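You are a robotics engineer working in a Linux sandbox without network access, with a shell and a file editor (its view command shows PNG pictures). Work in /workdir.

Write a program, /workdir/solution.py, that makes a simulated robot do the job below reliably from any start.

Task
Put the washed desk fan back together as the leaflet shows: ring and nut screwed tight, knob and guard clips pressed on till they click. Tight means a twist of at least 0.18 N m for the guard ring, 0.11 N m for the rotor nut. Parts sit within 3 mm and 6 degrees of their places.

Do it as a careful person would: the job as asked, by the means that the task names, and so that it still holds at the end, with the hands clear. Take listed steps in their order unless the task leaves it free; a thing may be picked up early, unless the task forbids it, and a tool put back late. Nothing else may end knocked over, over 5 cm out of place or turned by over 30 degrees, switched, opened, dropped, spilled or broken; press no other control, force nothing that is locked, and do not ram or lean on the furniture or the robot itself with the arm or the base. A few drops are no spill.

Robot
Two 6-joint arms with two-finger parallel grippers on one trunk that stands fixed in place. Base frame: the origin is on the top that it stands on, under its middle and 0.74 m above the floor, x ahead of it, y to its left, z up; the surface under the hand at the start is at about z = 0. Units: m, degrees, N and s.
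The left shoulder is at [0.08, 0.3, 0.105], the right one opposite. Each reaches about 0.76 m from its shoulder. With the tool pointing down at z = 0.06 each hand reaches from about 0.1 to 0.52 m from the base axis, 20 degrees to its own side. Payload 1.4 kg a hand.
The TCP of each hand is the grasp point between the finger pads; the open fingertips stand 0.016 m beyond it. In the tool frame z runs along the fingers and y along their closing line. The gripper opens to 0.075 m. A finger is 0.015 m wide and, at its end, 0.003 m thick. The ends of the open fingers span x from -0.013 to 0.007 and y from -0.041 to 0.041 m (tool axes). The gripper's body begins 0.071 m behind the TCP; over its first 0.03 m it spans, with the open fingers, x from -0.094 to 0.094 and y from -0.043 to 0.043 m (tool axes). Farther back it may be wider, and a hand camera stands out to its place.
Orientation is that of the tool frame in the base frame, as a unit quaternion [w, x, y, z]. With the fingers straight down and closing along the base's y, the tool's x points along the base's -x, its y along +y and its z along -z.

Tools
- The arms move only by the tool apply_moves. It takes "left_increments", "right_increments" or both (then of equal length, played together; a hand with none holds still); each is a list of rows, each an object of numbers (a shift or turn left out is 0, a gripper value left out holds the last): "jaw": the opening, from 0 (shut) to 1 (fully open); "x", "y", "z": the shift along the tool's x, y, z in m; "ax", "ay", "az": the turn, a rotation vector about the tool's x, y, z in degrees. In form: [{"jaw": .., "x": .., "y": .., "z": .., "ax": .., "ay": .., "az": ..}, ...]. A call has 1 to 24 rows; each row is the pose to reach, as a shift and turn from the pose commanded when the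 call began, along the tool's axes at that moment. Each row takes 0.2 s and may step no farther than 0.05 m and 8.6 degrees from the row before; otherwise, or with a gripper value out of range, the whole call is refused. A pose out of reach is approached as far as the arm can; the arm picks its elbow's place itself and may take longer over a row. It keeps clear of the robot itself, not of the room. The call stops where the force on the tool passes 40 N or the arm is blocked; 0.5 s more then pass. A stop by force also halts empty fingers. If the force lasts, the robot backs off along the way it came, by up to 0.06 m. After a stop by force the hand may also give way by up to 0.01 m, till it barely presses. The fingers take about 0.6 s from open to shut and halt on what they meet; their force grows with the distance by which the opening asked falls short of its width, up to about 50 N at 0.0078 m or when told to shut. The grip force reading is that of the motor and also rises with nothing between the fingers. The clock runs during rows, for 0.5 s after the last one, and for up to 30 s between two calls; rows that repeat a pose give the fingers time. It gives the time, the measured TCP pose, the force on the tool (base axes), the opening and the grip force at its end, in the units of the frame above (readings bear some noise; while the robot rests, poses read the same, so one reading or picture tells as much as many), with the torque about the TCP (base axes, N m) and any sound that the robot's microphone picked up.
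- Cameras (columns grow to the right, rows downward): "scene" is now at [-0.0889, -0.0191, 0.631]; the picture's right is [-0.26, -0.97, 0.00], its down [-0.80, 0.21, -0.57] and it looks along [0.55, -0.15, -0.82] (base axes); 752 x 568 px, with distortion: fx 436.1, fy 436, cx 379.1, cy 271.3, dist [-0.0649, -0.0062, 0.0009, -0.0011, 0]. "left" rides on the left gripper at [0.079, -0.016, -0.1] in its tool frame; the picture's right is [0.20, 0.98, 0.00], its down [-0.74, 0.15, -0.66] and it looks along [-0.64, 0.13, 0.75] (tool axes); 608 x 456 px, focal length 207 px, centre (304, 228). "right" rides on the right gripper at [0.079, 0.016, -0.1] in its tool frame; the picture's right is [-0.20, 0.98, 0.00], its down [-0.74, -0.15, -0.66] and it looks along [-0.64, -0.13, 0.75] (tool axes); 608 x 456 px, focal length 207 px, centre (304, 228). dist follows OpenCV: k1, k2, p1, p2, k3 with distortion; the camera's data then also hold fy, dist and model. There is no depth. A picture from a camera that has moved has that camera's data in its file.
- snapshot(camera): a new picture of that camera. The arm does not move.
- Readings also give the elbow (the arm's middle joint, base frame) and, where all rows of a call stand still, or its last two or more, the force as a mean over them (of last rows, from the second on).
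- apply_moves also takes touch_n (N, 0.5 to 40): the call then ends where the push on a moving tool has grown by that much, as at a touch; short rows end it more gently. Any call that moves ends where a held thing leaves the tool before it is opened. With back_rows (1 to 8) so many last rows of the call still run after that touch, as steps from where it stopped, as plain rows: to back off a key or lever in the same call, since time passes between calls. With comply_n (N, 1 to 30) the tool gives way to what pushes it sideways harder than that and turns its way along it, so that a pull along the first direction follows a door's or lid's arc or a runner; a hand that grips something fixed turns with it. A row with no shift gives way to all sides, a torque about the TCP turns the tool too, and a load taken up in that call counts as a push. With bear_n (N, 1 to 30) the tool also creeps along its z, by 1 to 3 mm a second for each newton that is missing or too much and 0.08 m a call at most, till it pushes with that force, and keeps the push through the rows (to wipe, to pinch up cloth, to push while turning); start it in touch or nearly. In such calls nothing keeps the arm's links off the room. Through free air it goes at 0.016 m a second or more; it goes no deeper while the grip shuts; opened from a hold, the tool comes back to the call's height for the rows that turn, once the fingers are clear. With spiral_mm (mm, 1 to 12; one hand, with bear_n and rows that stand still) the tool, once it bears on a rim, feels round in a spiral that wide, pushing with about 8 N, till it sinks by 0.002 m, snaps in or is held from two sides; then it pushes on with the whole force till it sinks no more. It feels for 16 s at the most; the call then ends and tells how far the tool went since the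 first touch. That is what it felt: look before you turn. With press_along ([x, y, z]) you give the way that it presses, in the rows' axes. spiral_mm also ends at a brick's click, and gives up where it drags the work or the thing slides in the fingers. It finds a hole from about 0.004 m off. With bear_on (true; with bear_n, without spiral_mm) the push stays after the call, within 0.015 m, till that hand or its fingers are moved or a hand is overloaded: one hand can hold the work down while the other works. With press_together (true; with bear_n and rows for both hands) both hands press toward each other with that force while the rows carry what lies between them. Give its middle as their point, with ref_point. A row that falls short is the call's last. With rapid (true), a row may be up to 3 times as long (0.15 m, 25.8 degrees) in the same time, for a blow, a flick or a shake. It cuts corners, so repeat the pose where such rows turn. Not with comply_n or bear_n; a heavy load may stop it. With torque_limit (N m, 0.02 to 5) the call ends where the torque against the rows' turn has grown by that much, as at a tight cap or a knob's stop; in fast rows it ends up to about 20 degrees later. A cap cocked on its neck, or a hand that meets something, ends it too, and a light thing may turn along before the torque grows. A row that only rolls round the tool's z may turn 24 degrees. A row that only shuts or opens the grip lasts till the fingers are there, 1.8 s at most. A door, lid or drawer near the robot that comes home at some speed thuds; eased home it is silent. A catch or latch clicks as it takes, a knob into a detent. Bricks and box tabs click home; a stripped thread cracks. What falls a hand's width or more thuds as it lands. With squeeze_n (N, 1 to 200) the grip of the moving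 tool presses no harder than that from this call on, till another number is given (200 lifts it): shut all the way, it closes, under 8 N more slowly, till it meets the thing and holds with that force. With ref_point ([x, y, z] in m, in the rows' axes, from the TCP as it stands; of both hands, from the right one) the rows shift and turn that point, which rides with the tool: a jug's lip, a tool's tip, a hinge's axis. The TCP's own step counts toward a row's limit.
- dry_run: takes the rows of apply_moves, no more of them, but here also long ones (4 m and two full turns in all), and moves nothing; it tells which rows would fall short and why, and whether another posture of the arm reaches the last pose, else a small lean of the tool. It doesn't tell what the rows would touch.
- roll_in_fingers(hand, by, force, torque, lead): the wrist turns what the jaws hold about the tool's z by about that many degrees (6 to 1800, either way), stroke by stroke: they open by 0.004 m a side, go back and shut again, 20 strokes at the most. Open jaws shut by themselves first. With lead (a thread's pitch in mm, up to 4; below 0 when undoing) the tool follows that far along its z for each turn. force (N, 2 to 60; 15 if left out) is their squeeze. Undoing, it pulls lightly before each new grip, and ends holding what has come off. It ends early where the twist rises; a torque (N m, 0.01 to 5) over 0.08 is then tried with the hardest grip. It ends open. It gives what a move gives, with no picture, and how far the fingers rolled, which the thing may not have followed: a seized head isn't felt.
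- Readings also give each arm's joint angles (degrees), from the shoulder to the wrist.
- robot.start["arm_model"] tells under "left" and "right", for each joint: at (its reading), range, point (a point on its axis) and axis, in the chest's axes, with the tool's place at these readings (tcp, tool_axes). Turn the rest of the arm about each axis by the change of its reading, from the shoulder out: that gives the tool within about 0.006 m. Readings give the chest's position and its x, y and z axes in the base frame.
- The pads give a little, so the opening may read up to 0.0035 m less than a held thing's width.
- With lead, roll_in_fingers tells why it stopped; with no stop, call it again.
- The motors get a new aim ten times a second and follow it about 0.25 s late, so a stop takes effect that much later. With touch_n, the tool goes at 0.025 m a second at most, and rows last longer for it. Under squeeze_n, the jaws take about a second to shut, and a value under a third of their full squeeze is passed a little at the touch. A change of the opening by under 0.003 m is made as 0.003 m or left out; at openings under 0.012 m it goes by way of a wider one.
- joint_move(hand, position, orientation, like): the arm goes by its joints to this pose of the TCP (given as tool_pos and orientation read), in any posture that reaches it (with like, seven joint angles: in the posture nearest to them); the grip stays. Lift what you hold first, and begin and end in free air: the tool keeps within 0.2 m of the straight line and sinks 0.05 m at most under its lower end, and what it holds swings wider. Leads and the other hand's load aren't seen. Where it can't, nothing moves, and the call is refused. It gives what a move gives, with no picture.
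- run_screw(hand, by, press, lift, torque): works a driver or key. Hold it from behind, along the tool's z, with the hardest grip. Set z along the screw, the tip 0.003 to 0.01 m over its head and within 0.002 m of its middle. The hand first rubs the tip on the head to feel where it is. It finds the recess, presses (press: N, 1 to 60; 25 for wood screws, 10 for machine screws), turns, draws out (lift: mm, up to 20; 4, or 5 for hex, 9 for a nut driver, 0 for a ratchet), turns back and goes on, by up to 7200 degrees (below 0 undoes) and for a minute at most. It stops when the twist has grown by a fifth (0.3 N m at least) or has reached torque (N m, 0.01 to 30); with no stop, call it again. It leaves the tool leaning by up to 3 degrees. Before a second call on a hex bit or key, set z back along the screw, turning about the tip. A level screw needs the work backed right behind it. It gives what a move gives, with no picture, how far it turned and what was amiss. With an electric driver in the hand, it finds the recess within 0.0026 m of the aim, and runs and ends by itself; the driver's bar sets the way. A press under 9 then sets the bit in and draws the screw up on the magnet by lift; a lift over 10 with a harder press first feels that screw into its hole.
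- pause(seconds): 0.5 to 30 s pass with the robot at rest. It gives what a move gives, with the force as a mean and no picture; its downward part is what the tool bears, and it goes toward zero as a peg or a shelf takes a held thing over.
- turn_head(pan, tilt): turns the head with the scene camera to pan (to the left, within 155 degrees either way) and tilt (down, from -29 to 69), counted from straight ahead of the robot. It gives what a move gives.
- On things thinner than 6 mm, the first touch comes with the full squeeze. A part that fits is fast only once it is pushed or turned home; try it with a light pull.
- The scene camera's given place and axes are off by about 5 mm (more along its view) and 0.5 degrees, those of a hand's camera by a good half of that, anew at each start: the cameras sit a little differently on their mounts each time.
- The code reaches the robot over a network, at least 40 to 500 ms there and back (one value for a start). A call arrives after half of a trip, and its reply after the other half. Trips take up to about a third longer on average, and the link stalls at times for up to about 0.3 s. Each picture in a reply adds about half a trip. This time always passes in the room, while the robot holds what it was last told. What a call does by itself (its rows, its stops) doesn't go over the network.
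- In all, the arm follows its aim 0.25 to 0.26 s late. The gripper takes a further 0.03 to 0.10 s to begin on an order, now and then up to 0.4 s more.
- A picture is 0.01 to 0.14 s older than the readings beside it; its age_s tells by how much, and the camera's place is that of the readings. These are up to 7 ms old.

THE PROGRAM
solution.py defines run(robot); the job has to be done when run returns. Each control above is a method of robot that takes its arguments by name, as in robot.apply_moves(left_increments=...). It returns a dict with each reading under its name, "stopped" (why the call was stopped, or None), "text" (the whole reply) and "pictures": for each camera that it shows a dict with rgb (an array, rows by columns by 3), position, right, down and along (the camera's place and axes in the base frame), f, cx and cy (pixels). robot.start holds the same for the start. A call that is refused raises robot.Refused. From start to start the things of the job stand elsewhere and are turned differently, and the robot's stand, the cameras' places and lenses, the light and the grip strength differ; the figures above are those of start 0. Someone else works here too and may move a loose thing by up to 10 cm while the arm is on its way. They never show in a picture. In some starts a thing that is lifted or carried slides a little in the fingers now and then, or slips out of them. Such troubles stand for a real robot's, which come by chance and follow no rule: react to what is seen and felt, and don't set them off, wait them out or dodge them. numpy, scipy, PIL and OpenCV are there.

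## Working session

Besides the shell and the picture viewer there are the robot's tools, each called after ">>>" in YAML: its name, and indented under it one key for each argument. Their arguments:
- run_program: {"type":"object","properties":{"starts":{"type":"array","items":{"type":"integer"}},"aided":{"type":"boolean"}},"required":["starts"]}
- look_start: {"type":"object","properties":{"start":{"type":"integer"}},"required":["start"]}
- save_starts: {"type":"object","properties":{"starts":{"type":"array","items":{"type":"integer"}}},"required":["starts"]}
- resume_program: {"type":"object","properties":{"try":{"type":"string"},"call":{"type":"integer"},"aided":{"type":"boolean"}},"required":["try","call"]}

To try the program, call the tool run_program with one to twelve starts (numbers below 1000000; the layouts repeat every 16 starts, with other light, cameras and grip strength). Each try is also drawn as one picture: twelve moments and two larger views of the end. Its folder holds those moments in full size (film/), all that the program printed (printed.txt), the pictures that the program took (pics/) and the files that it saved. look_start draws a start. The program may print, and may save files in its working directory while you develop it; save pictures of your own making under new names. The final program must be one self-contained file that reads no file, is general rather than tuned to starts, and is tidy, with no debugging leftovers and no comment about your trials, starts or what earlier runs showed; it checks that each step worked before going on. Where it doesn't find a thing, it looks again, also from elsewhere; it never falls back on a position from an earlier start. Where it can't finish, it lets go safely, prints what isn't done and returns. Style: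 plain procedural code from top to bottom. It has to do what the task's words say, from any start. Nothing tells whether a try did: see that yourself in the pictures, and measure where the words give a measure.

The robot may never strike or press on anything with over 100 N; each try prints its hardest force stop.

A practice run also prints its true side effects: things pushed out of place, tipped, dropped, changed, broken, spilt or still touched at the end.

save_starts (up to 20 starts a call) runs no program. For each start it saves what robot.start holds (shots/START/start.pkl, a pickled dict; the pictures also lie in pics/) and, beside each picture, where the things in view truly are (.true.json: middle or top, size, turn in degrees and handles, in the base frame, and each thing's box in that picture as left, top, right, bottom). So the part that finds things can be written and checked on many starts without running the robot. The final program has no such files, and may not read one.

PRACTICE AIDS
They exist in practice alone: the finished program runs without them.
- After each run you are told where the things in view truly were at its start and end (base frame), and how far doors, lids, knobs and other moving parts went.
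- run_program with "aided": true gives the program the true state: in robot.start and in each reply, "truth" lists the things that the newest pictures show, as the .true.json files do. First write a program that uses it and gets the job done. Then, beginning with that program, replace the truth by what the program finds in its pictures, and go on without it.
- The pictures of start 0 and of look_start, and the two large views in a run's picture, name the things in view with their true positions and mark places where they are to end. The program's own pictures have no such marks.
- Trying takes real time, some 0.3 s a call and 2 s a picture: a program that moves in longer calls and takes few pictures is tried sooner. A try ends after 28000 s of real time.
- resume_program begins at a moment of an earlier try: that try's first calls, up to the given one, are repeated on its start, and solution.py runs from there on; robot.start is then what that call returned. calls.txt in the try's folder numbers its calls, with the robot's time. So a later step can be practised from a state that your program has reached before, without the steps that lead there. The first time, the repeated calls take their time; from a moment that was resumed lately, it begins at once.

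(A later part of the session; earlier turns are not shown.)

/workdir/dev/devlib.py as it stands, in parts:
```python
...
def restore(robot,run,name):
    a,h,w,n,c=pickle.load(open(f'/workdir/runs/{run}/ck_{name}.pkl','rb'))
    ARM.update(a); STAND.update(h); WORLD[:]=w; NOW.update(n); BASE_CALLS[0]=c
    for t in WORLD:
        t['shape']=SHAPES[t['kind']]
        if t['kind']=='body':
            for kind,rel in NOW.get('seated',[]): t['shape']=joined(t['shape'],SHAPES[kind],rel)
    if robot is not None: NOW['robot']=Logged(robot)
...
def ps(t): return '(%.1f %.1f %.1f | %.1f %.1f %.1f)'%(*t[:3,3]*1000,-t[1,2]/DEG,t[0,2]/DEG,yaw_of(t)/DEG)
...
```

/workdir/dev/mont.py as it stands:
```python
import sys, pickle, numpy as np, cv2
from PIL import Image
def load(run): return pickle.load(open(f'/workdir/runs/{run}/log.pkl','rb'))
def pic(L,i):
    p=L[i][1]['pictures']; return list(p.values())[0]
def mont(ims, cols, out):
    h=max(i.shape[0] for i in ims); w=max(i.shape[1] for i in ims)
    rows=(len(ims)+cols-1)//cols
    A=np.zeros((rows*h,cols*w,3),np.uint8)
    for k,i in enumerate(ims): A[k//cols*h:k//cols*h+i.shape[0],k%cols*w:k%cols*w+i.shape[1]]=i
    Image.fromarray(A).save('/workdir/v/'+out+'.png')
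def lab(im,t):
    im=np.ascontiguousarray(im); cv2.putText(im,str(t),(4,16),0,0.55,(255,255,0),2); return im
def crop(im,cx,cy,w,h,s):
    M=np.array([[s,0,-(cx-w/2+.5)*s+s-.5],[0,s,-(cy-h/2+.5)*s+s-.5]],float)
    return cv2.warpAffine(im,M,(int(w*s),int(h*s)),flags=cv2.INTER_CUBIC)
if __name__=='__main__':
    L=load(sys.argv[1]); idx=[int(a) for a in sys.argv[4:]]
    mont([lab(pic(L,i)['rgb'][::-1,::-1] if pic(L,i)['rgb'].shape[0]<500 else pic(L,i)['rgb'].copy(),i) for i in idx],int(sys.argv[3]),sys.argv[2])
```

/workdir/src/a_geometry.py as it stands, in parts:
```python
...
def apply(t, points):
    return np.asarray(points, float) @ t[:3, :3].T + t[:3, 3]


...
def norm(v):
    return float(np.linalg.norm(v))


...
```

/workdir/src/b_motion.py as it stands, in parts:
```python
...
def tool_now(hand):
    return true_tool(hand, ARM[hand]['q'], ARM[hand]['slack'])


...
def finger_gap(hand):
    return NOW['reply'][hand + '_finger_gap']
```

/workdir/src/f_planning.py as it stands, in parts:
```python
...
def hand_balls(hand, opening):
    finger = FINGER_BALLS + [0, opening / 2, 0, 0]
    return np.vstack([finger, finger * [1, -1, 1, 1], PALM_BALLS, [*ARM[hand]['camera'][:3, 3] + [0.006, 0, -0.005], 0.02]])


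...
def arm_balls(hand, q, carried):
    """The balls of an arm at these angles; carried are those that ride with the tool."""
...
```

```bash
cd /workdir; head -c 1500 runs/019_start3/printed.txt; python - <<'E'
import sys; sys.path.insert(0,'/workdir/dev')
from exp import *
restore(None,'019_start3','ring_hover')
B={h:arm_balls(h,ARM[h]['q'],hand_balls(h,finger_gap(h))) for h in HANDS}
d=np.linalg.norm(B['left'][:,None,:3]-B['right'][:,:3],axis=2)-B['left'][:,None,3]-B['right'][:,3]
i,j=np.unravel_index(d.argmin(),d.shape); print(d.min(),i,j,B['left'][i],B['right'][j]); print(ps(tool_now('left')),ps(tool_now('right')))
for h in HANDS: print(ARM[h]['q']/DEG)
print(apply(inv(tool_now('left')),tool_now('right')[:3,3])*1e3, apply(inv(tool_now('right')),tool_now('left')[:3,3])*1e3)
E
python dev/see.py 019 2 600 276 277 2>/dev/null || python dev/see.py 019 2 600 277 278
```

```text
[(8, 0, 0, -5), (12, 0, 0, -5), (16, 0, 0, -5), (20, 0, 0, -5), (24, 0, 0, -5), (28, 0, 0, -5), (32, 0, 0, -5), (36, 0, 0, -5)]
 fit look d1 ring (472.0 167.3 4.8 | 0.0 -0.3 -91.4) f0.90 n283
 choose ring score -1.05 tilt 16 rel -4 50 ease 1.00 -1.00
 fit above d2 ring (472.0 167.4 4.8 | -0.0 -0.3 -91.3) f0.88 n155
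 take (True, True, True) gap 41.5 57.4 grip err [-0.74  0.09  0.64]
False True
 meas high d4 rel (-24.2 -55.3 210.0 | 1.7 -1.1 97.3) f 0.75 0.66 n 178 dgrip [ 0.34  0.06 -0.83] sd [0.27 0.18 0.22] sway [array([-0. ,  0.6,  1.5])]
 meas hover d6 rel (-17.6 -18.2 150.5 | -0.2 1.3 98.5) f 0.80 0.60 n 187 dgrip [ 0.14 -0.26 -0.05] sd [0.24 0.17 0.17] sway [array([-1.3, -0.3,  1.8])]
 meas hover d8 rel (-17.7 -18.2 150.4 | -0.0 1.2 98.5) f 0.79 0.62 n 191 dgrip [ 0.03  0.07 -0.02] sd [0.24 0.18 0.17] sway [array([-1.3, -0. ,  2.3])]
 meas hover d10 rel (-17.7 -18.1 150.3 | 0.0 1.3 98.5) f 0.78 0.61 n 188 dgrip [-0.06 -0.09  0.04] sd [0.24 0.18 0.17] sway [array([-1.4,  0.1,  2.3])]
CK ring_hover call 278 t=414.2
[-18.06 -17.71 148.84] left hand out of reach, approached as far as the arm can: row 1 (row 1: the arm would meet the other arm; short by 0.004 m and 1.0 degrees)
 meas touch d12 rel (-18.0 -17.7 149.0 | -0.0 1.4 98.5) f 0.75 0.60 n 188 dgrip [ 0.09  0.04 -0.16] sd [0.25 0.18 0.18] sway [array([-1.4,  0. ,  2. ])]
30 [-18.01 -17.66 148.91] 0.06 [2.1, 1.5, 1.6] [-0.05  0.12  0.06  0.05  0.12 -0.04] left hand out of reach, approached as far as the arm can: row 1 (0.004644734050213281 26 6 [ 0.25 -0.02  0.25  0.02] [ 0.25 -0.05  0.25  0.01]
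(274.3 7.5 170.3 | 2.2 18.1 -6.3) (264.6 -81.0 229.8 | -26.9 40.3 33.8)
[ 56.31  15.48  75.26  74.16 103.59  47.13]
[ 51.09 -30.2  119.37  36.4  102.29   5.3 ]
[-21.12 -88.8  -56.01] [19.91 68.24 80.1 ]
```

View /workdir/v/a.png

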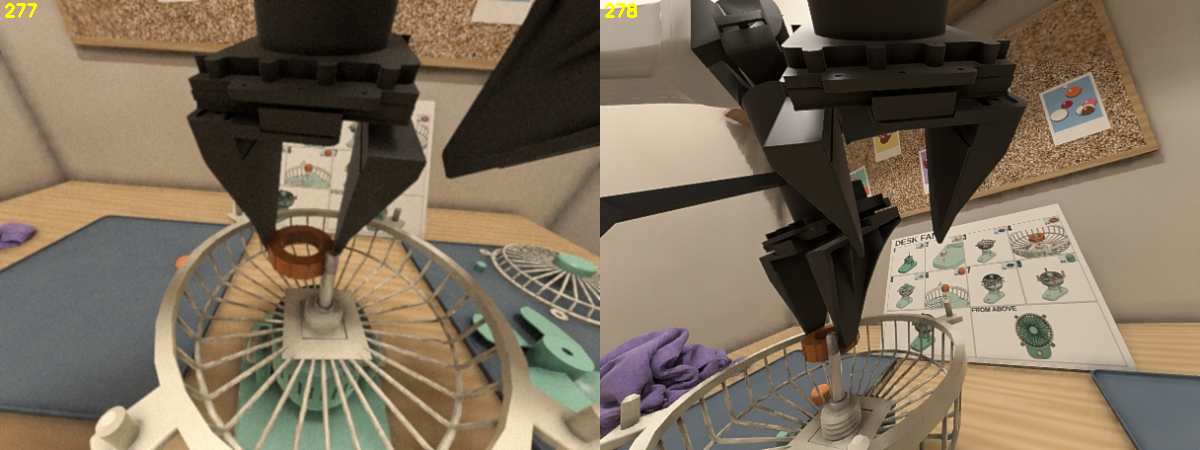

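```bash
cd /workdir; ls; wc -l src/*.py dev/*.py; cat src/a_geometry.py src/b_motion.py
```

```text
dev
pics
runs
shots
solution.py
src
start0
v
   222 src/a_geometry.py
   162 src/b_motion.py
   205 src/c_cameras.py
   138 src/d_shapes.py
   200 src/e_fitting.py
   126 src/f_planning.py
    77 src/g_handling.py
    40 dev/ba.py
    86 dev/base.py
   103 dev/devlib.py
    39 dev/dims.py
    43 dev/errfit.py
     5 dev/errfit_g.py
   127 dev/exp.py
    52 dev/geo.py
    37 dev/kin.py
    27 dev/lag.py
    19 dev/mont.py
    32 dev/see.py
    58 dev/sfm.py
    19 dev/t1.py
    16 dev/t2.py
    16 dev/t3.py
    15 dev/t_cal.py
    11 dev/t_geo.py
  1875 total
"""Puts the washed desk fan back together in the order of its leaflet."""
import math

import cv2
import numpy as np
from scipy import ndimage, sparse
from scipy.linalg import block_diag
from scipy.sparse.csgraph import connected_components
from scipy.spatial import ConvexHull
from scipy.spatial.transform import Rotation

HANDS = ('left', 'right')
UP = np.array([0., 0., 1.])
MM = 0.001
DEG = math.pi / 180
FULL_GAP = 0.075
NOW = {}    # the robot and its newest readings
ARM = {}    # per hand: joint model, calibration, command, load
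WORLD = []  # the fan's parts, where they were last seen
STAND = dict(pose=np.eye(4), head=np.eye(4))    # the robot's stand on the table; the head camera's mount


# ---------------------------------------------------------------- geometry
# A pose is a 4 x 4 matrix. Angles are in radians unless a name says otherwise.

def skew(v):
    return np.array([[0, -v[2], v[1]], [v[2], 0, -v[0]], [-v[1], v[0], 0]], float)


def rot(v):
    angle = math.sqrt(v[0] * v[0] + v[1] * v[1] + v[2] * v[2])
    k = skew(v)
    if angle < 1e-9:
        return np.eye(3) + k
    return np.eye(3) + math.sin(angle) / angle * k + (1 - math.cos(angle)) / angle ** 2 * k @ k


def rotvec(r):
    v = np.array([r[2, 1] - r[1, 2], r[0, 2] - r[2, 0], r[1, 0] - r[0, 1]]) / 2
    sin, cos = math.sqrt(v @ v), (r[0, 0] + r[1, 1] + r[2, 2] - 1) / 2
    if cos < -0.95:
        return Rotation.from_matrix(r).as_rotvec()
    return v if sin < 1e-9 else v * math.atan2(sin, cos) / sin


def pose(position=(0, 0, 0), rotation=None):
    t = np.eye(4)
    t[:3, 3] = position
    if rotation is not None:
        t[:3, :3] = rotation
    return t


def upright(position, yaw=0.):
    return pose(position, rot(UP * yaw))


def inv(t):
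    return pose(-t[:3, :3].T @ t[:3, 3], t[:3, :3].T)


def apply(t, points):
    return np.asarray(points, float) @ t[:3, :3].T + t[:3, 3]


def nudged(t, step):
    """The pose shifted by step[:3] and turned about its own origin by step[3:]."""
    return pose(t[:3, 3] + step[:3], rot(step[3:]) @ t[:3, :3])


def raised(t, height):
    return pose(t[:3, 3] + UP * height, t[:3, :3])


def gap(a, b):
    """The step that takes pose a to pose b."""
    return np.concatenate([b[:3, 3] - a[:3, 3], rotvec(b[:3, :3] @ a[:3, :3].T)])


def norm(v):
    return float(np.linalg.norm(v))


def wrap(angle, period=2 * math.pi):
    return (angle + period / 2) % period - period / 2


def yaw_of(t):
    return math.atan2(t[1, 0] - t[0, 1], t[0, 0] + t[1, 1])


def lean_of(t):
    return math.acos(max(-1., min(1., t[2, 2])))


def orthonormal(columns):
    u, _, vt = np.linalg.svd(np.array(columns, float).T)
    return u @ vt


def hand_axes(heading, tilt):
    """Tool axes with a level closing line, the fingers leaning from straight down toward the heading."""
    return rot(UP * heading) @ rot([0, -tilt, 0]) @ np.diag([-1., 1., -1.])


# -------------------------------------------------------------- kinematics
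# The joint readings come from the motors. The links stand off them by an offset that is
# calibrated at each start, and bend a little under load.

JOINTS = [0, 1, 3, 4, 5, 6]
BEND = np.array([0.04, 0.04, 0.07, 0.12, 0.6, 0.3]) * DEG    # per N m
PLAY = np.array([0.1, 0., 0., 0.03, 0.06, 0.03]) * DEG


def set_up_arm(hand, start):
    model = start['arm_model'][hand]
    chest = np.array(start['chest position'])
    axes = np.array(model['axis'])[JOINTS]
    arm = ARM[hand] = dict(
        at=np.radians(model['at'])[JOINTS], range=np.radians(model['range'])[JOINTS],
        point=np.array(model['point'])[JOINTS] + chest, axis=axes / np.linalg.norm(axes, axis=1)[:, None],
        tool=pose(model['tcp'] + chest, orthonormal(model['tool_axes'])),
        offset=np.zeros(6), shift=np.zeros(3), mount=np.eye(4), slack=np.zeros(6), load=None,
        sag=np.array([0., -0.15, 0.1, -0.1, 0., 0.]) * DEG, drag=np.array([0.22, 0.5, 0.27, 0.33, 0.32, 0.27]) * DEG)
    arm['k'] = np.array([skew(a) for a in arm['axis']])
    arm['kk'] = arm['k'] @ arm['k']
    arm['camera'] = inv(arm['tool']) @ given_pose(start['pictures'][hand])
    arm['aim'] = arm['q'] = arm['at'].copy()


def given_pose(picture):
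    return pose(picture['position'], orthonormal([picture['right'], picture['down'], picture['along']]))


def chain(hand, q):
    """Tool pose, joint points and joint axes for these link angles."""
    arm = ARM[hand]
    d = (q - arm['at'])[:, None, None]
    turns = np.eye(3) + np.sin(d) * arm['k'] + (1 - np.cos(d)) * arm['kk']
    r, t = np.eye(3), np.zeros(3)
    points, axes = np.empty((6, 3)), np.empty((6, 3))
    for i in range(6):
        points[i], axes[i] = r @ arm['point'][i] + t, r @ arm['axis'][i]
        r = r @ turns[i]
        t = points[i] - r @ arm['point'][i]
    return pose(t, r) @ arm['tool'], points, axes


def levers(point, points, axes):
    """Jacobian of a frame at this point."""
    d, a = (point - points).T, axes.T
    return np.array([a[1] * d[2] - a[2] * d[1], a[2] * d[0] - a[0] * d[2], a[0] * d[1] - a[1] * d[0], *a])


def jacobian(hand, q):
    tool, points, axes = chain(hand, q)
    return levers(tool[:3, 3], points, axes)


def weight_torques(tool, points, axes):
    centres = np.array([points[0], (points[1] + points[2]) / 2, (points[2] + points[3]) / 2, points[4], points[5],
                        apply(tool, [-0.035, 0, -0.095])])
    weights = 9.8 * np.array([0, 1.2, 0.9, 0.45, 0.4, 0.6])
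    beyond = np.cumsum((weights[:, None] * centres)[::-1], 0)[::-1] - np.cumsum(weights[::-1])[::-1, None] * points
    return axes[:, 1] * beyond[:, 0] - axes[:, 0] * beyond[:, 1]


def link_angles(hand, q, slack=0.):
    return q + ARM[hand]['offset'] + BEND * weight_torques(*chain(hand, q)) + slack


def footing(hand):
    return STAND['pose'] @ pose(ARM[hand]['shift'])


def true_tool(hand, q, slack=0.):
    return footing(hand) @ chain(hand, link_angles(hand, q, slack))[0]


def solve_chain(hand, target, q):
    for _ in range(25):
        tool, points, axes = chain(hand, q)
        error = gap(tool, target)
        if np.abs(error).max() < 2e-5:
            return q
        j = levers(tool[:3, 3], points, axes)
        step = np.linalg.solve(j.T @ j + 1e-5 * np.eye(6), j.T @ error)
        q = q + step * min(1., 0.5 / np.abs(step).max())
    return None


def motor_angles(hand, target, near=None):
    """Motor angles that truly bring the tool to this pose, or None."""
    arm = ARM[hand]
    target = inv(footing(hand)) @ target
    if near is None:
        near = np.array([bearing(hand, target[:3, 3]) * arm['axis'][0, 2], 0.35, 1.4, 1., math.pi / 2, 0.])
    links = solve_chain(hand, target, near)
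    if links is None:
        return None
    return 2 * (links - arm['offset']) + arm['offset'] - link_angles(hand, links - arm['offset'])


def margin(hand, q):
    """How far the joints are from their ends."""
    if q is None:
        return -1.
    ends = ARM[hand]['range']
    return float(min((q - ends[:, 0]).min(), (ends[:, 1] - q).min(), q[2] - 18 * DEG))


def bearing(hand, point):
    d = np.asarray(point)[:2] - ARM[hand]['point'][0, :2]
    return math.atan2(d[1], d[0])


def reach(hand, point):
    return norm(np.asarray(point)[:2] - ARM[hand]['point'][0, :2])


def around(hand, angle, radius, height):
    return np.append(ARM[hand]['point'][0, :2] + radius * np.array([math.cos(angle), math.sin(angle)]), height)


# ------------------------------------------------------------------ motion
# Each joint is a spring with friction. Aims are set beyond the wanted angles by what the
# friction takes, and by what is needed for a push.

STIFF = np.array([80., 80., 80., 10., 10., 10.])    # N m per radian
SCATTER = 0.16 * DEG                                # how exactly a joint can be put

def call(name, **arguments):
    reply = getattr(NOW['robot'], name)(**arguments)
    if 'left_tool_pos' in reply:
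        take_readings(reply)
    return reply


def take_readings(reply):
    NOW['reply'] = reply
    for hand in HANDS:
        arm = ARM[hand]
        w, x, y, z = reply[hand + '_orientation']
        read = pose(reply[hand + '_tool_pos'], Rotation.from_quat([x, y, z, w]).as_matrix())
        q = np.radians(reply[hand + '_joint angles'])[JOINTS]
        tool, points, axes = chain(hand, q)
        weight = np.array([1 / 1e-4] * 3 + [1 / 8e-4] * 3)
        j = levers(tool[:3, 3], points, axes) * weight[:, None]
        q = q + np.linalg.solve(j.T @ j + np.eye(6) / 6e-4 ** 2, j.T @ (gap(tool, read) * weight))
        moved = np.abs(q - arm['q']) > 0.08 * DEG
        arm['slack'] = np.clip(arm['slack'] - (q - arm['q']) * moved, -PLAY, PLAY)
        arm['q'] = q


def tool_now(hand):
    return true_tool(hand, ARM[hand]['q'], ARM[hand]['slack'])


def rows_for(hand, aims, jaw):
    start = chain(hand, ARM[hand]['aim'])[0]
    rows = []
    for q in aims:
        t = inv(start) @ chain(hand, q)[0]
        values = np.concatenate([t[:3, 3], np.degrees(rotvec(t[:3, :3]))])
        rows.append(dict(zip(('x', 'y', 'z', 'ax', 'ay', 'az'), map(float, values))))
        if jaw is not None:
            rows[-1]['jaw'] = float(min(1., max(0., jaw)))
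    return rows


def play(paths, jaw=None, **options):
    """Sends each hand through its list of joint aims. Tells whether it ran without a stop."""
    length = max(len(path) for path in paths.values())
    paths = {hand: list(path) + [path[-1]] * (length - len(path)) for hand, path in paths.items()}
    for first in range(0, length, 24):
        rows = {hand + '_increments': rows_for(hand, path[first:first + 24], jaw) for hand, path in paths.items()}
        reply = call('apply_moves', **rows, **options)
        short = reply['stopped'] or 'out of reach' in reply['text']
        for hand, path in paths.items():
            ARM[hand]['aim'] = ARM[hand]['q'] if short else path[first:first + 24][-1]
        if short:
            return False
    return True


def drive(hand, path, jaw=None, pushes=None, learn=False):
    """Takes the motors through these angles. Pushes: a force and a torque at the TCP for each of them."""
    arm = ARM[hand]
    aims, held, way = [], arm['q'], np.zeros(6)
    for k, q in enumerate(path):
        moving = np.abs(q - held) > 0.06 * DEG
        way, held = np.where(moving, np.sign(q - held), way), np.where(moving, q, held)
        aims.append(q + arm['sag'] + way * arm['drag'])
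        if pushes is not None:
            aims[-1] += jacobian(hand, q).T @ pushes[k] / STIFF
    done = play({hand: aims}, jaw)
    if done and learn:
        miss = np.clip(path[-1] - arm['q'], -0.6 * DEG, 0.6 * DEG) * np.abs(way)
        arm['sag'] = arm['sag'] + 0.45 * miss
        arm['drag'] = np.clip(arm['drag'] + 0.15 * miss * way, 0.1 * DEG, 1.2 * DEG)
    return done


def paced(hand, corners, stride):
    """Motor angles along these corners, a row's length apart, that start and end gently."""
    fine = np.vstack([np.linspace(a, b, 5)[1:] for a, b in zip(corners, corners[1:])])
    fine = np.vstack([corners[0], fine])
    tools = [chain(hand, q)[0] for q in fine]
    steps = [gap(a, b) for a, b in zip(tools, tools[1:])]
    way = np.cumsum([0] + [max(norm(s[:3]) / stride, norm(s[3:]) / min(6.5 * DEG, 5 * stride), 1e-6) for s in steps])
    last = min(1., way[-1])
    main = np.linspace(0, way[-1] - 0.6 * last, math.ceil(way[-1] - 0.6 * last) + 1)
    stops = np.concatenate([[0.35 * main[1]], main[1:], way[-1] - last * np.array([0.3, 0.12, 0.035, 0])])
    return list(np.array([np.interp(stops, way, angles) for angles in fine.T]).T)


def line(hand, target):
    """Motor angles along the straight line to this pose, or None."""
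    corners = [ARM[hand]['q']]
    start = true_tool(hand, corners[0])
    step = gap(start, target)
    count = math.ceil(max(norm(step[:3]) / 0.015, norm(step[3:]) / (10 * DEG), 1))
    for k in range(1, count + 1):
        corners.append(motor_angles(hand, nudged(start, step * k / count), corners[-1]))
        if margin(hand, corners[-1]) < min(0.7 * DEG, margin(hand, corners[0])):
            return None
    return corners


def glide(hand, target, stride=0.012, jaw=None, learn=True):
    corners = line(hand, target)
    return corners is not None and drive(hand, paced(hand, corners, stride), jaw, learn=learn)


def dip_way(hand, point):
    """How this point of the tool moves for each metre that the shoulder alone lowers it, and the angles for that."""
    tool, points, axes = chain(hand, link_angles(hand, ARM[hand]['q']))
    lever = footing(hand)[:3, :3] @ levers(apply(tool, point), points, axes)[:3, 1]
    return lever / -lever[2], np.eye(6)[1] / -lever[2]


def dip(hand, point, depth):
    """Lowers or lifts the hand by the shoulder alone: the other joints stick, so the path is exact."""
    q, step = ARM[hand]['q'], depth * dip_way(hand, point)[1]
    return drive(hand, [q + step * f for f in np.linspace(0, 1, 3 + int(abs(depth) / 0.002))[1:]] + [q + step])


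def settle(hand, target, point, across=0.5 * MM, up=1.2 * MM, turn=1. * DEG, hover=0., tries=7):
    """Brings this point of the tool to its place in the target pose, moving only the joints that help.

    With hover it ends that much higher, from where a dip leads to the place."""
    weight = np.diag(1 / np.array([across, across, up, turn, turn, turn]))
    if hover:
        way, angles = dip_way(hand, point)
        weight[:2, 2] = way[:2] / across
        target = nudged(target, -hover * jacobian(hand, ARM[hand]['q']) @ angles)
    for attempt in range(tries + 1):
        q = ARM[hand]['q']
        error = weight @ gap(tool_now(hand) @ pose(point), target @ pose(point))
        if max(norm(error[:2]), abs(error[2]), norm(error[3:])) < 1 or attempt == tries:
            return norm(error[:2]) < 2
        tool, points, axes = chain(hand, link_angles(hand, q))
        j = weight @ levers(apply(tool, point), points, axes)
        choices = []
        for subset in range(1, 64):
            used = j * [(subset >> i) & 1 for i in range(6)]
            step = np.linalg.solve(used.T @ used + np.eye(6) / (20 * DEG) ** 2, used.T @ error)
            choices.append((norm(error - used @ step) ** 2 + norm(used * SCATTER) ** 2, subset, step))
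        step = min(choices)[2]
        step = np.where(np.abs(step) > 1e-9, np.sign(step) * np.maximum(np.abs(step), 0.07 * DEG), 0)
        wanted = np.clip(q + step, *(ARM[hand]['range'] + [0.5 * DEG, -0.5 * DEG]).T)
        if not drive(hand, [q + (wanted - q) * f for f in (0.5, 0.85, 1)], learn=True):
            return False


def set_jaw(hand, opening, squeeze=None):
    """Opens or shuts the fingers; returns the gap between them."""
    options = {} if squeeze is None else dict(squeeze_n=squeeze)
    play({hand: [ARM[hand]['aim']] * 2}, opening / FULL_GAP, **options)
    return finger_gap(hand)


def finger_gap(hand):
    return NOW['reply'][hand + '_finger_gap']
```

```bash
cd /workdir; cat src/c_cameras.py src/d_shapes.py
```

```text
# ----------------------------------------------------------------- cameras

def make_view(name, picture):
    view = dict(name=name, rgb=picture['rgb'], given=given_pose(picture), clock=NOW['reply']['clock'],
                f=np.array([picture['f'], picture.get('fy', picture['f'])]),
                centre=np.array([picture['cx'], picture['cy']]), dist=np.array(picture.get('dist', np.zeros(5))),
                arms={h: (ARM[h]['q'].copy(), ARM[h]['slack'].copy(), NOW['reply'][h + '_finger_gap']) for h in HANDS})
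    view['pose'] = modelled_pose(view)
    return view


def look(name):
    return make_view(name, call('snapshot', camera=name)['pictures'][name])


def modelled_pose(view):
    """Where the camera truly was, by the calibration."""
    name = view['name']
    if name == 'scene':
        return STAND['pose'] @ view['given'] @ STAND['head']
    q, slack, _ = view['arms'][name]
    return true_tool(name, q, slack) @ ARM[name]['camera'] @ ARM[name]['mount']


def to_pixels(view, local):
    """Pixels of points given in the camera's frame."""
    xy = local[..., :2] / np.maximum(local[..., 2:], 1e-3)
    if view['name'] == 'scene':
        k1, k2, p1, p2, k3 = view['dist']
        x, y = xy[..., 0], xy[..., 1]
        r2 = np.minimum(x * x + y * y, 2.)
        scale = 1 + r2 * (k1 + r2 * (k2 + r2 * k3))
        xy = np.stack([x * scale + 2 * p1 * x * y + p2 * (r2 + 2 * x * x),
                       y * scale + p1 * (r2 + 2 * y * y) + 2 * p2 * x * y], -1)
    return xy * view['f'] + view['centre'] - 0.5


def project(view, points):
    return to_pixels(view, apply(inv(view['pose']), points))


def rays(view, pixels):
    """Directions of these pixels in the camera's frame, with a depth of one."""
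    pixels = np.asarray(pixels, float).reshape(-1, 2)
    local = np.ones((len(pixels), 3))
    local[:, :2] = (pixels + 0.5 - view['centre']) / view['f']
    for _ in range(6 if view['name'] == 'scene' else 0):
        local[:, :2] += (pixels - to_pixels(view, local)) / view['f']
    return local


def on_level(view, pixels, height):
    """Where the rays of these pixels meet a level plane."""
    d = rays(view, pixels) @ view['pose'][:3, :3].T
    origin = view['pose'][:3, 3]
    return origin + d * ((height - origin[2]) / np.minimum(d[:, 2:], -1e-3))


def sample(image, pixels):
    pixels = np.asarray(pixels, np.float32)
    return cv2.remap(image, pixels[..., 0], pixels[..., 1], cv2.INTER_LINEAR, borderMode=cv2.BORDER_REPLICATE)


def inside(view, pixels, border=2):
    height, width = view['rgb'].shape[:2]
    return np.all((pixels > border) & (pixels < np.array([width, height]) - 1 - border), -1)


# ------------------------------------------------------------- calibration
# Marks on the room, seen from several postures, give the joint offsets and the camera mounts.

def find_marks(view):
    """Finds features in the picture as turned to face straight ahead, where they look alike from all postures."""
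    facing = orthonormal([[0, -1, 0], [-0.34, 0, -0.94], [0.94, 0, -0.34]])
    focal, centre = (420., [500, 60]) if view['name'] == 'scene' else (300., [560, 330])
    turn = view['pose'][:3, :3].T @ facing
    grid = np.stack([*np.meshgrid(np.arange(1120.), np.arange(800.)), np.ones((800, 1120))], -1)
    grid[..., :2] = (grid[..., :2] - centre) / focal
    local = grid @ turn.T
    pixels = to_pixels(view, local).astype(np.float32)
    grey = cv2.cvtColor(view['rgb'], cv2.COLOR_RGB2GRAY)
    free = np.ones_like(grey)
    if view['name'] != 'scene':
        free[175:] = cv2.erode(np.uint8(cv2.blur(grey, (7, 7)) > 0.5 * np.median(grey)), np.ones((13, 13)))[175:]
        free[275:, 125:485] = 0
    mask = np.uint8(inside(view, pixels, 4) & (local[..., 2] > 0.3 * np.linalg.norm(local, axis=-1))) * sample(free, pixels)
    turned = cv2.remap(grey, pixels[..., 0], pixels[..., 1], cv2.INTER_CUBIC)
    sift = cv2.SIFT_create(1500, contrastThreshold=0.025, enable_precise_upscale=True)
    points, view['looks'] = sift.detectAndCompute(turned, mask)
    local = np.array([[(k.pt[0] - centre[0]) / focal, (k.pt[1] - centre[1]) / focal, 1] for k in points]).reshape(-1, 3) @ turn.T
    view['marks'] = local[:, :2] / local[:, 2:]
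    view['matches'] = {}


def match_marks(a, b):
    if min(len(a['marks']), len(b['marks'])) < 20:
        return np.zeros((0, 2), int)
    pairs = np.array([(m.queryIdx, m.trainIdx) for m, n in cv2.BFMatcher().knnMatch(a['looks'], b['looks'], k=2)
                      if m.distance < 0.72 * n.distance], int).reshape(-1, 2)
    if len(pairs) < 15:
        return pairs[:0]
    _, fits = cv2.findEssentialMat(a['marks'][pairs[:, 0]], b['marks'][pairs[:, 1]], np.eye(3), cv2.RANSAC, 0.999, 0.005)
    return pairs[fits.ravel() > 0] if fits is not None and fits.sum() >= 15 else pairs[:0]


def mark_tracks(views):
    """For each sighting of a mark that three or more views share: the view, the mark and where it was seen."""
    first = np.cumsum([0] + [len(v['marks']) for v in views])
    links = []
    for i, a in enumerate(views):
        nearest = sorted(range(i), key=lambda k: norm(gap(a['pose'], views[k]['pose']) * ([1] * 3 + [0.1] * 3)))
        for k in nearest[:6] + nearest[6::3]:
            if k not in a['matches']:
                a['matches'][k] = match_marks(a, views[k])
        links += [pairs + [first[i], first[k]] for k, pairs in a['matches'].items()]
    links = np.vstack(links)
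    _, mark = connected_components(sparse.coo_matrix((np.ones(len(links)), links.T), (first[-1],) * 2), directed=False)
    seer = np.repeat(np.arange(len(views)), np.diff(first))
    count = np.bincount(mark)
    keep = ((count >= 3) & (np.bincount(np.unique(np.c_[mark, seer], axis=0)[:, 0]) >= 0.85 * count))[mark]
    return seer[keep], np.unique(mark[keep], return_inverse=True)[1], np.vstack([v['marks'] for v in views])[keep]


def sum_by(index, values, count):
    picker = sparse.csr_matrix((np.ones(len(index)), (index, np.arange(len(index)))), (count, len(index)))
    return (picker @ values.reshape(len(index), -1)).reshape(count, *values.shape[1:])


def calibration_values():
    mount = lambda t: gap(np.eye(4), t)
    return np.concatenate([np.concatenate([mount(ARM[h]['mount']), ARM[h]['offset'], ARM[h]['shift']]) for h in HANDS]
                          + [mount(STAND['head'])])


def set_calibration(values):
    for hand, v in zip(HANDS, values[:30].reshape(2, 15)):
        ARM[hand].update(mount=nudged(np.eye(4), v[:6]), offset=v[6:12], shift=v[12:])
    STAND['head'] = nudged(np.eye(4), values[30:])


def calibration_levers(view):
    """How the view's modelled pose changes with each calibration value."""
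    j = np.zeros((6, 36))
    first = 30 if view['name'] == 'scene' else 15 * HANDS.index(view['name'])
    t = modelled_pose(view)
    j[:3, first:first + 3] = j[3:, first + 3:first + 6] = t[:3, :3]
    if view['name'] != 'scene':
        _, points, axes = chain(view['name'], link_angles(view['name'], view['arms'][view['name']][0]))
        j[:, first + 6:first + 12] = levers(t[:3, 3], apply(footing(view['name']), points), axes)
        j[:3, first + 12:first + 15] = np.eye(3)
    return j


def calibrate(views):
    """Bundle adjustment of marks, views and calibration. Returns how many sightings fit in each view."""
    for view in views:
        if 'marks' not in view:
            find_marks(view)
    seer, mark, seen = mark_tracks(views)
    n_views, n_marks = len(views), mark.max() + 1
    poses = np.array([modelled_pose(v) for v in views])
    focal = np.array([v['f'][0] for v in views])[seer, None]
    d = np.einsum('nij,nj->ni', poses[seer, :3, :3], np.c_[seen, np.ones(len(seen))])
    across = np.eye(3) - d[:, :, None] * d[:, None] / (d * d).sum(1)[:, None, None]
    guess = poses[seer, :3, 3] + 0.5 * d
    marks = np.linalg.solve(sum_by(mark, across + 0.002 * np.eye(3), n_marks),
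                            sum_by(mark, across @ poses[seer, :3, 3:] + 0.002 * guess[..., None], n_marks))[..., 0]
    doubt = np.array(2 * ([3 * MM] * 3 + [0.25 * DEG] * 3 + [4 * DEG] * 6 + [8 * MM, 4 * MM, 1.5 * MM])
                     + [5 * MM] * 3 + [0.5 * DEG] * 3)
    wobble = np.array([0.35 * MM] * 3 + [0.07 * DEG] * 3)
    for turn in range(22):
        arms = marks[mark] - poses[seer, :3, 3]
        local = np.einsum('nji,nj->ni', poses[seer, :3, :3], arms)
        depth = np.maximum(local[:, 2:], 0.02)
        miss = (seen - local[:, :2] / depth) * focal
        size, scale = np.linalg.norm(miss, axis=1), max(0.4, 25 * 0.7 ** turn)
        weight = ((local[:, 2] > 0.04) * (size < max(3., 20 * scale)) / (1 + (size / scale) ** 2) / scale ** 2)[:, None, None]
        lens = np.concatenate([np.broadcast_to(np.eye(2), (len(seen), 2, 2)), (-local[:, :2] / depth)[..., None]], 2)
        by_mark = lens * (focal / depth)[..., None] @ poses[seer, :3, :3].transpose(0, 2, 1)
        by_view = np.concatenate([-by_mark, np.cross(by_mark, arms[:, None])], 2)
        mark_t, view_t = weight * by_mark.transpose(0, 2, 1), weight * by_view.transpose(0, 2, 1)
        spread = np.linalg.inv(sum_by(mark, mark_t @ by_mark, n_marks) + 30 * np.eye(3))
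        pull = sum_by(mark, mark_t @ miss[..., None], n_marks)
        ties = sum_by(mark * n_views + seer, view_t @ by_mark, n_marks * n_views).reshape(n_marks, -1, 3)
        h, g = np.zeros((6 * n_views + 36,) * 2), np.zeros(6 * n_views + 36)
        h[:-36, :-36] -= np.tensordot(ties @ spread, ties, ([0, 2], [0, 2]))
        g[:-36] = sum_by(seer, view_t @ miss[..., None], n_views).ravel() - (ties @ spread @ pull).sum(0).ravel()
        for k, block in enumerate(sum_by(seer, view_t @ by_view, n_views)):
            h[6 * k:6 * k + 6, 6 * k:6 * k + 6] += block
            j = np.zeros((6, len(g)))
            j[:, 6 * k:6 * k + 6], j[:, -36:] = np.eye(6), -calibration_levers(views[k])
            j /= wobble[:, None]
            h += j.T @ j
            g += j.T @ (gap(poses[k], modelled_pose(views[k])) / wobble)
        h[-36:, -36:] += np.diag(doubt ** -2.)
        g[-36:] -= calibration_values() / doubt ** 2
        step = np.linalg.solve(h, g)
        marks += (spread @ (pull - ties.transpose(0, 2, 1) @ step[:-36, None]))[..., 0]
        poses = np.array([nudged(t, s) for t, s in zip(poses, step[:-36].reshape(-1, 6))])
        set_calibration(calibration_values() + step[-36:])
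    for view, t in zip(views, poses):
        view['pose'] = t
    return np.bincount(seer, size < 1., n_views)


# ------------------------------------------------------------------ shapes
# A shape is made of convex solids, sharp edges and wires. Its origin is the middle of its
# underside; the body's lies under the motor, with x toward the knob. Sizes are given in mm.

def circle(radius, centre=(0, 0), count=0):
    angles = np.linspace(0, 2 * math.pi, count or int(np.clip(3 * radius, 24, 128)), endpoint=False)
    return np.c_[np.cos(angles), np.sin(angles)] * radius + centre


def square(half, count=12):
    side = np.c_[np.full(count, half), np.linspace(-half, half, count + 2)[1:-1]]
    return np.vstack([side @ rot(UP * k * math.pi / 2)[:2, :2].T for k in range(4)])


def corners(x0, x1, half, yaw=0.):
    return np.array([[x0, -half], [x1, -half], [x1, half], [x0, half]]) @ rot(UP * yaw)[:2, :2].T


def at_height(outline, z):
    return np.c_[outline, np.full(len(outline), z)] * MM


def solid(colour, points):
    planes = ConvexHull(points).equations
    return dict(colour=colour, points=points, planes=planes[np.unique(planes.round(4), axis=0, return_index=True)[1]],
                centre=points.mean(0), radius=np.linalg.norm(points - points.mean(0), axis=1).max())


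def slab(colour, outline, z0, z1):
    return solid(colour, np.vstack([at_height(outline, z0), at_height(outline, z1)]))


def lathe(colour, profile, centre=(0, 0)):
    count = len(circle(max(r for r, _ in profile)))
    return solid(colour, np.vstack([at_height(circle(r, centre, count), z) for r, z in profile]))


def edge(outline, z, side=1, face=1):
    """Where a level face (up 1, down -1) meets a wall (outer 1, inner -1): points, tangents and both normals."""
    points = at_height(outline, z)
    ahead, behind = np.roll(points, -1, 0) - points, points - np.roll(points, 1, 0)
    straight = np.abs(np.linalg.norm(ahead, axis=1) - np.linalg.norm(behind, axis=1)) < 1e-6
    along = (ahead + behind) / np.linalg.norm(ahead + behind, axis=1)[:, None]
    return np.stack([points, along, side * np.cross(along, UP), np.tile(face * UP, (len(points), 1))], 1)[straight]


def hoop(radius, z):
    return edge(circle(radius), z)[:, :2]


def spokes(inner, outer, count):
    """Thirty-two wires between two (radius, height) places."""
    profile = np.linspace(inner, outer, count) * MM
    points = np.c_[profile[:, 0], np.zeros(count), profile[:, 1]]
    one = np.stack([points, np.tile((points[-1] - points[0]) / norm(points[-1] - points[0]), (count, 1))], 1)
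    return np.vstack([one @ rot(UP * (k + 0.5) * math.pi / 16).T for k in range(32)])


def shape(solids, edges, posts, wires=(), folds=0):
    """Posts: x, y, radius and top of what to keep clear of. Folds: in how many turns it looks the same; 0 for any."""
    return dict(solids=solids, edges=np.vstack(edges), posts=np.array(posts, float) * MM,
                wires=np.vstack([np.zeros((0, 2, 3)), *wires]), folds=folds)


def joined(form, part, place):
    """A shape with another one added at this place."""
    moved = lambda rows: np.concatenate([apply(place, rows[:, :1]), rows[:, 1:] @ place[:3, :3].T], 1)
    tops = apply(place, part['posts'][:, [0, 1, 3]])
    return dict(solids=form['solids'] + [solid(s['colour'], apply(place, s['points'])) for s in part['solids']],
                edges=np.vstack([form['edges'], moved(part['edges'])]), wires=np.vstack([form['wires'], moved(part['wires'])]),
                posts=np.vstack([form['posts'], np.c_[tops[:, :2], part['posts'][:, 2], tops[:, 2]]]), folds=1)


def base_outline(inset):
    return np.vstack([circle(r - inset, (x, s * y), 48) for s in (1, -1) for x, y, r in ((104.3, 20, 33.5), (-33.7, 34, 36.6))])


def blade(yaw):
    face = np.array([(16, -6.6, 4.7), (34, -18.4, 4.4), (46, -22.7, 4.5), (59.3, -19.4, 4.7), (72.7, -3, 4), (71.2, 18, 10.4),
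                    (62, 39, 18), (50, 43.2, 18), (40.7, 40.5, 19.4), (32, 30, 19.3), (16, 4.4, 18.2)]) * MM
    return solid('green', np.vstack([face, face - UP * 1.5 * MM]) @ rot(UP * yaw).T)


def rim(z0, z1):
    return [slab(None, corners(85.3, 89.6, 17, k * math.pi / 8), z0 + 0.5, z1 - 0.5) for k in range(16)]


KNOB_PIN = np.array([112.5, 0.])
LUGS = [math.pi / 4 + k * math.pi / 2 for k in range(4)]
PINS = [101 * np.array([math.cos(a), math.sin(a)]) for a in LUGS]
SHAPES = {
    'body': shape(
        [solid('green', np.vstack([at_height(base_outline(i), z) for i, z in ((0, 4), (0, 16), (1.2, 18.8), (4, 20))])),
         lathe('green', [(23, 37), (33.6, 49), (36, 59), (36, 105)]),
         *[slab(None, corners(-13, 13, 5) + (0, y), 20, 82) for y in (-45, 45)],
         *[slab(None, corners(-12, 12, 12) + (0, y), 57, 82) for y in (-46, 46)],
         slab('cream', corners(-15, 15, 15), 105, 108.7), lathe('cream', [(13, 108.7), (13, 119.3), (12, 121)]),
         lathe('steel', [(6.3, 121), (6.3, 126.2)]), lathe('steel', [(3.9, 126.2), (3.9, 166.6), (2.7, 168)]),
         lathe('steel', [(3, 20), (3, 30), (1.6, 31.3)], KNOB_PIN)],
        [edge(circle(36), 105), edge(square(15), 108.7), edge(circle(6.3), 126.2)],
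        [(-34, 34, 38, 20), (-34, -34, 38, 20), (20, 0, 68, 20), (60, 0, 61, 20), (104, 20, 35, 20), (104, -20, 35, 20),
         (0, 0, 37, 105), (0, 46, 17, 82), (0, -46, 17, 82), (0, 0, 21, 109), (0, 0, 13, 121), (0, 0, 6, 168),
         (*KNOB_PIN, 3, 31)], folds=1),
    'knob': shape([lathe('cream', [(13.1, 0), (13.1, 14.1), (10.5, 16)])], [edge(circle(13.1), 14.1)], [(0, 0, 13, 16)]),
    'rear guard': shape(
        [part for a, pin in zip(LUGS, PINS) for part in
         (slab('cream', corners(89, 109, 7.8, a), 43, 48), lathe('cream', [(3, 48), (3, 60.6), (1.6, 62)], pin),
          slab(None, corners(15.7, 27.5, 27.5, a - math.pi / 4), 0.3, 3.7))] + rim(42, 48),
        [edge(square(28, 16), 4), edge(square(15.2), 4, -1), edge(square(15.2), 0, -1, -1),
         edge(circle(91), 48), edge(circle(84.5), 48, -1), edge(circle(91), 42, 1, -1), edge(circle(84.5), 42, -1, -1)],
        [(0, 0, 85, 4), *[(*p, 12, 15) for p in circle(70, count=24)], *[(*p, 5, 48) for p in circle(86.5, count=48)],
         *[(*pin, 9, 48) for pin in PINS], *[(*pin, 3, 62) for pin in PINS]],
        [spokes((42, 5.9), (77, 13.7), 6), spokes((81, 16), (84.4, 35), 4), hoop(81, 12.5)], folds=4),
    'ring': shape([lathe('orange', [(21.7, 0), (21.7, 12)])], [edge(circle(21.8), 12), edge(circle(13.1), 12, -1)],
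                  [(0, 0, 22, 12)]),
    'rotor': shape([lathe('green', [(18, 0), (18, 30)]), *[blade(k * math.pi / 2) for k in range(4)]],
                   [edge(circle(18), 30), edge(circle(4.1), 30, -1)], [(0, 0, 76, 21), (0, 0, 18, 30)], folds=4),
    'nut': shape([lathe('orange', [(14, 0), (14, 14.5), (12, 17.7), (5.3, 20)])], [edge(circle(14), 14.5)],
                 [(0, 0, 14, 20)]),
    'front guard': shape(
        [lathe('green', [(22, 33), (22, 46), (20.3, 48)]), *[lathe(None, [(8.6, 0), (8.6, 4)], pin) for pin in PINS]]
        + rim(0, 6),
        [edge(circle(22), 46), edge(circle(91), 6), edge(circle(84.5), 6, -1), edge(circle(91), 0, 1, -1),
         *[edge(circle(r, pin), 4, side) for pin in PINS for r, side in ((8.7, 1), (3.2, -1))]],
        [(0, 0, 91, 7), (0, 0, 82, 25), (0, 0, 55, 30), (0, 0, 40, 33), (0, 0, 22, 48), *[(*pin, 9, 4) for pin in PINS]],
        [spokes((32, 31.3), (77, 23.9), 7), spokes((87.5, 11), (82.8, 18), 2), hoop(80, 23.8)], folds=4),
    'clip': shape([lathe('green', [(7.1, 0), (7.1, 13.5), (5, 15)])], [edge(circle(7.1), 13.5)], [(0, 0, 7.5, 15)]),
}


def gripper_solids(opening):
    """The fingers and the palm in the tool frame, a little oversize, for what they hide."""
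    inner = [(-7, -1, 17.5), (7.5, -1, 17.5), (-46, -1, -26), (-70, -1, -60), (10.5, -1, -68)]
    outer = [(-7, 4.5, 17.5), (7.5, 4.5, 17.5), (-46, 16, -26), (-70, 22, -68), (10.5, 22, -68)]
    finger = np.array(inner + outer) * MM + [0, opening / 2, 0]
    return [solid(None, finger), solid(None, finger * [1, -1, 1]), slab(None, corners(-100, 11, 52), -105, -57)]
```

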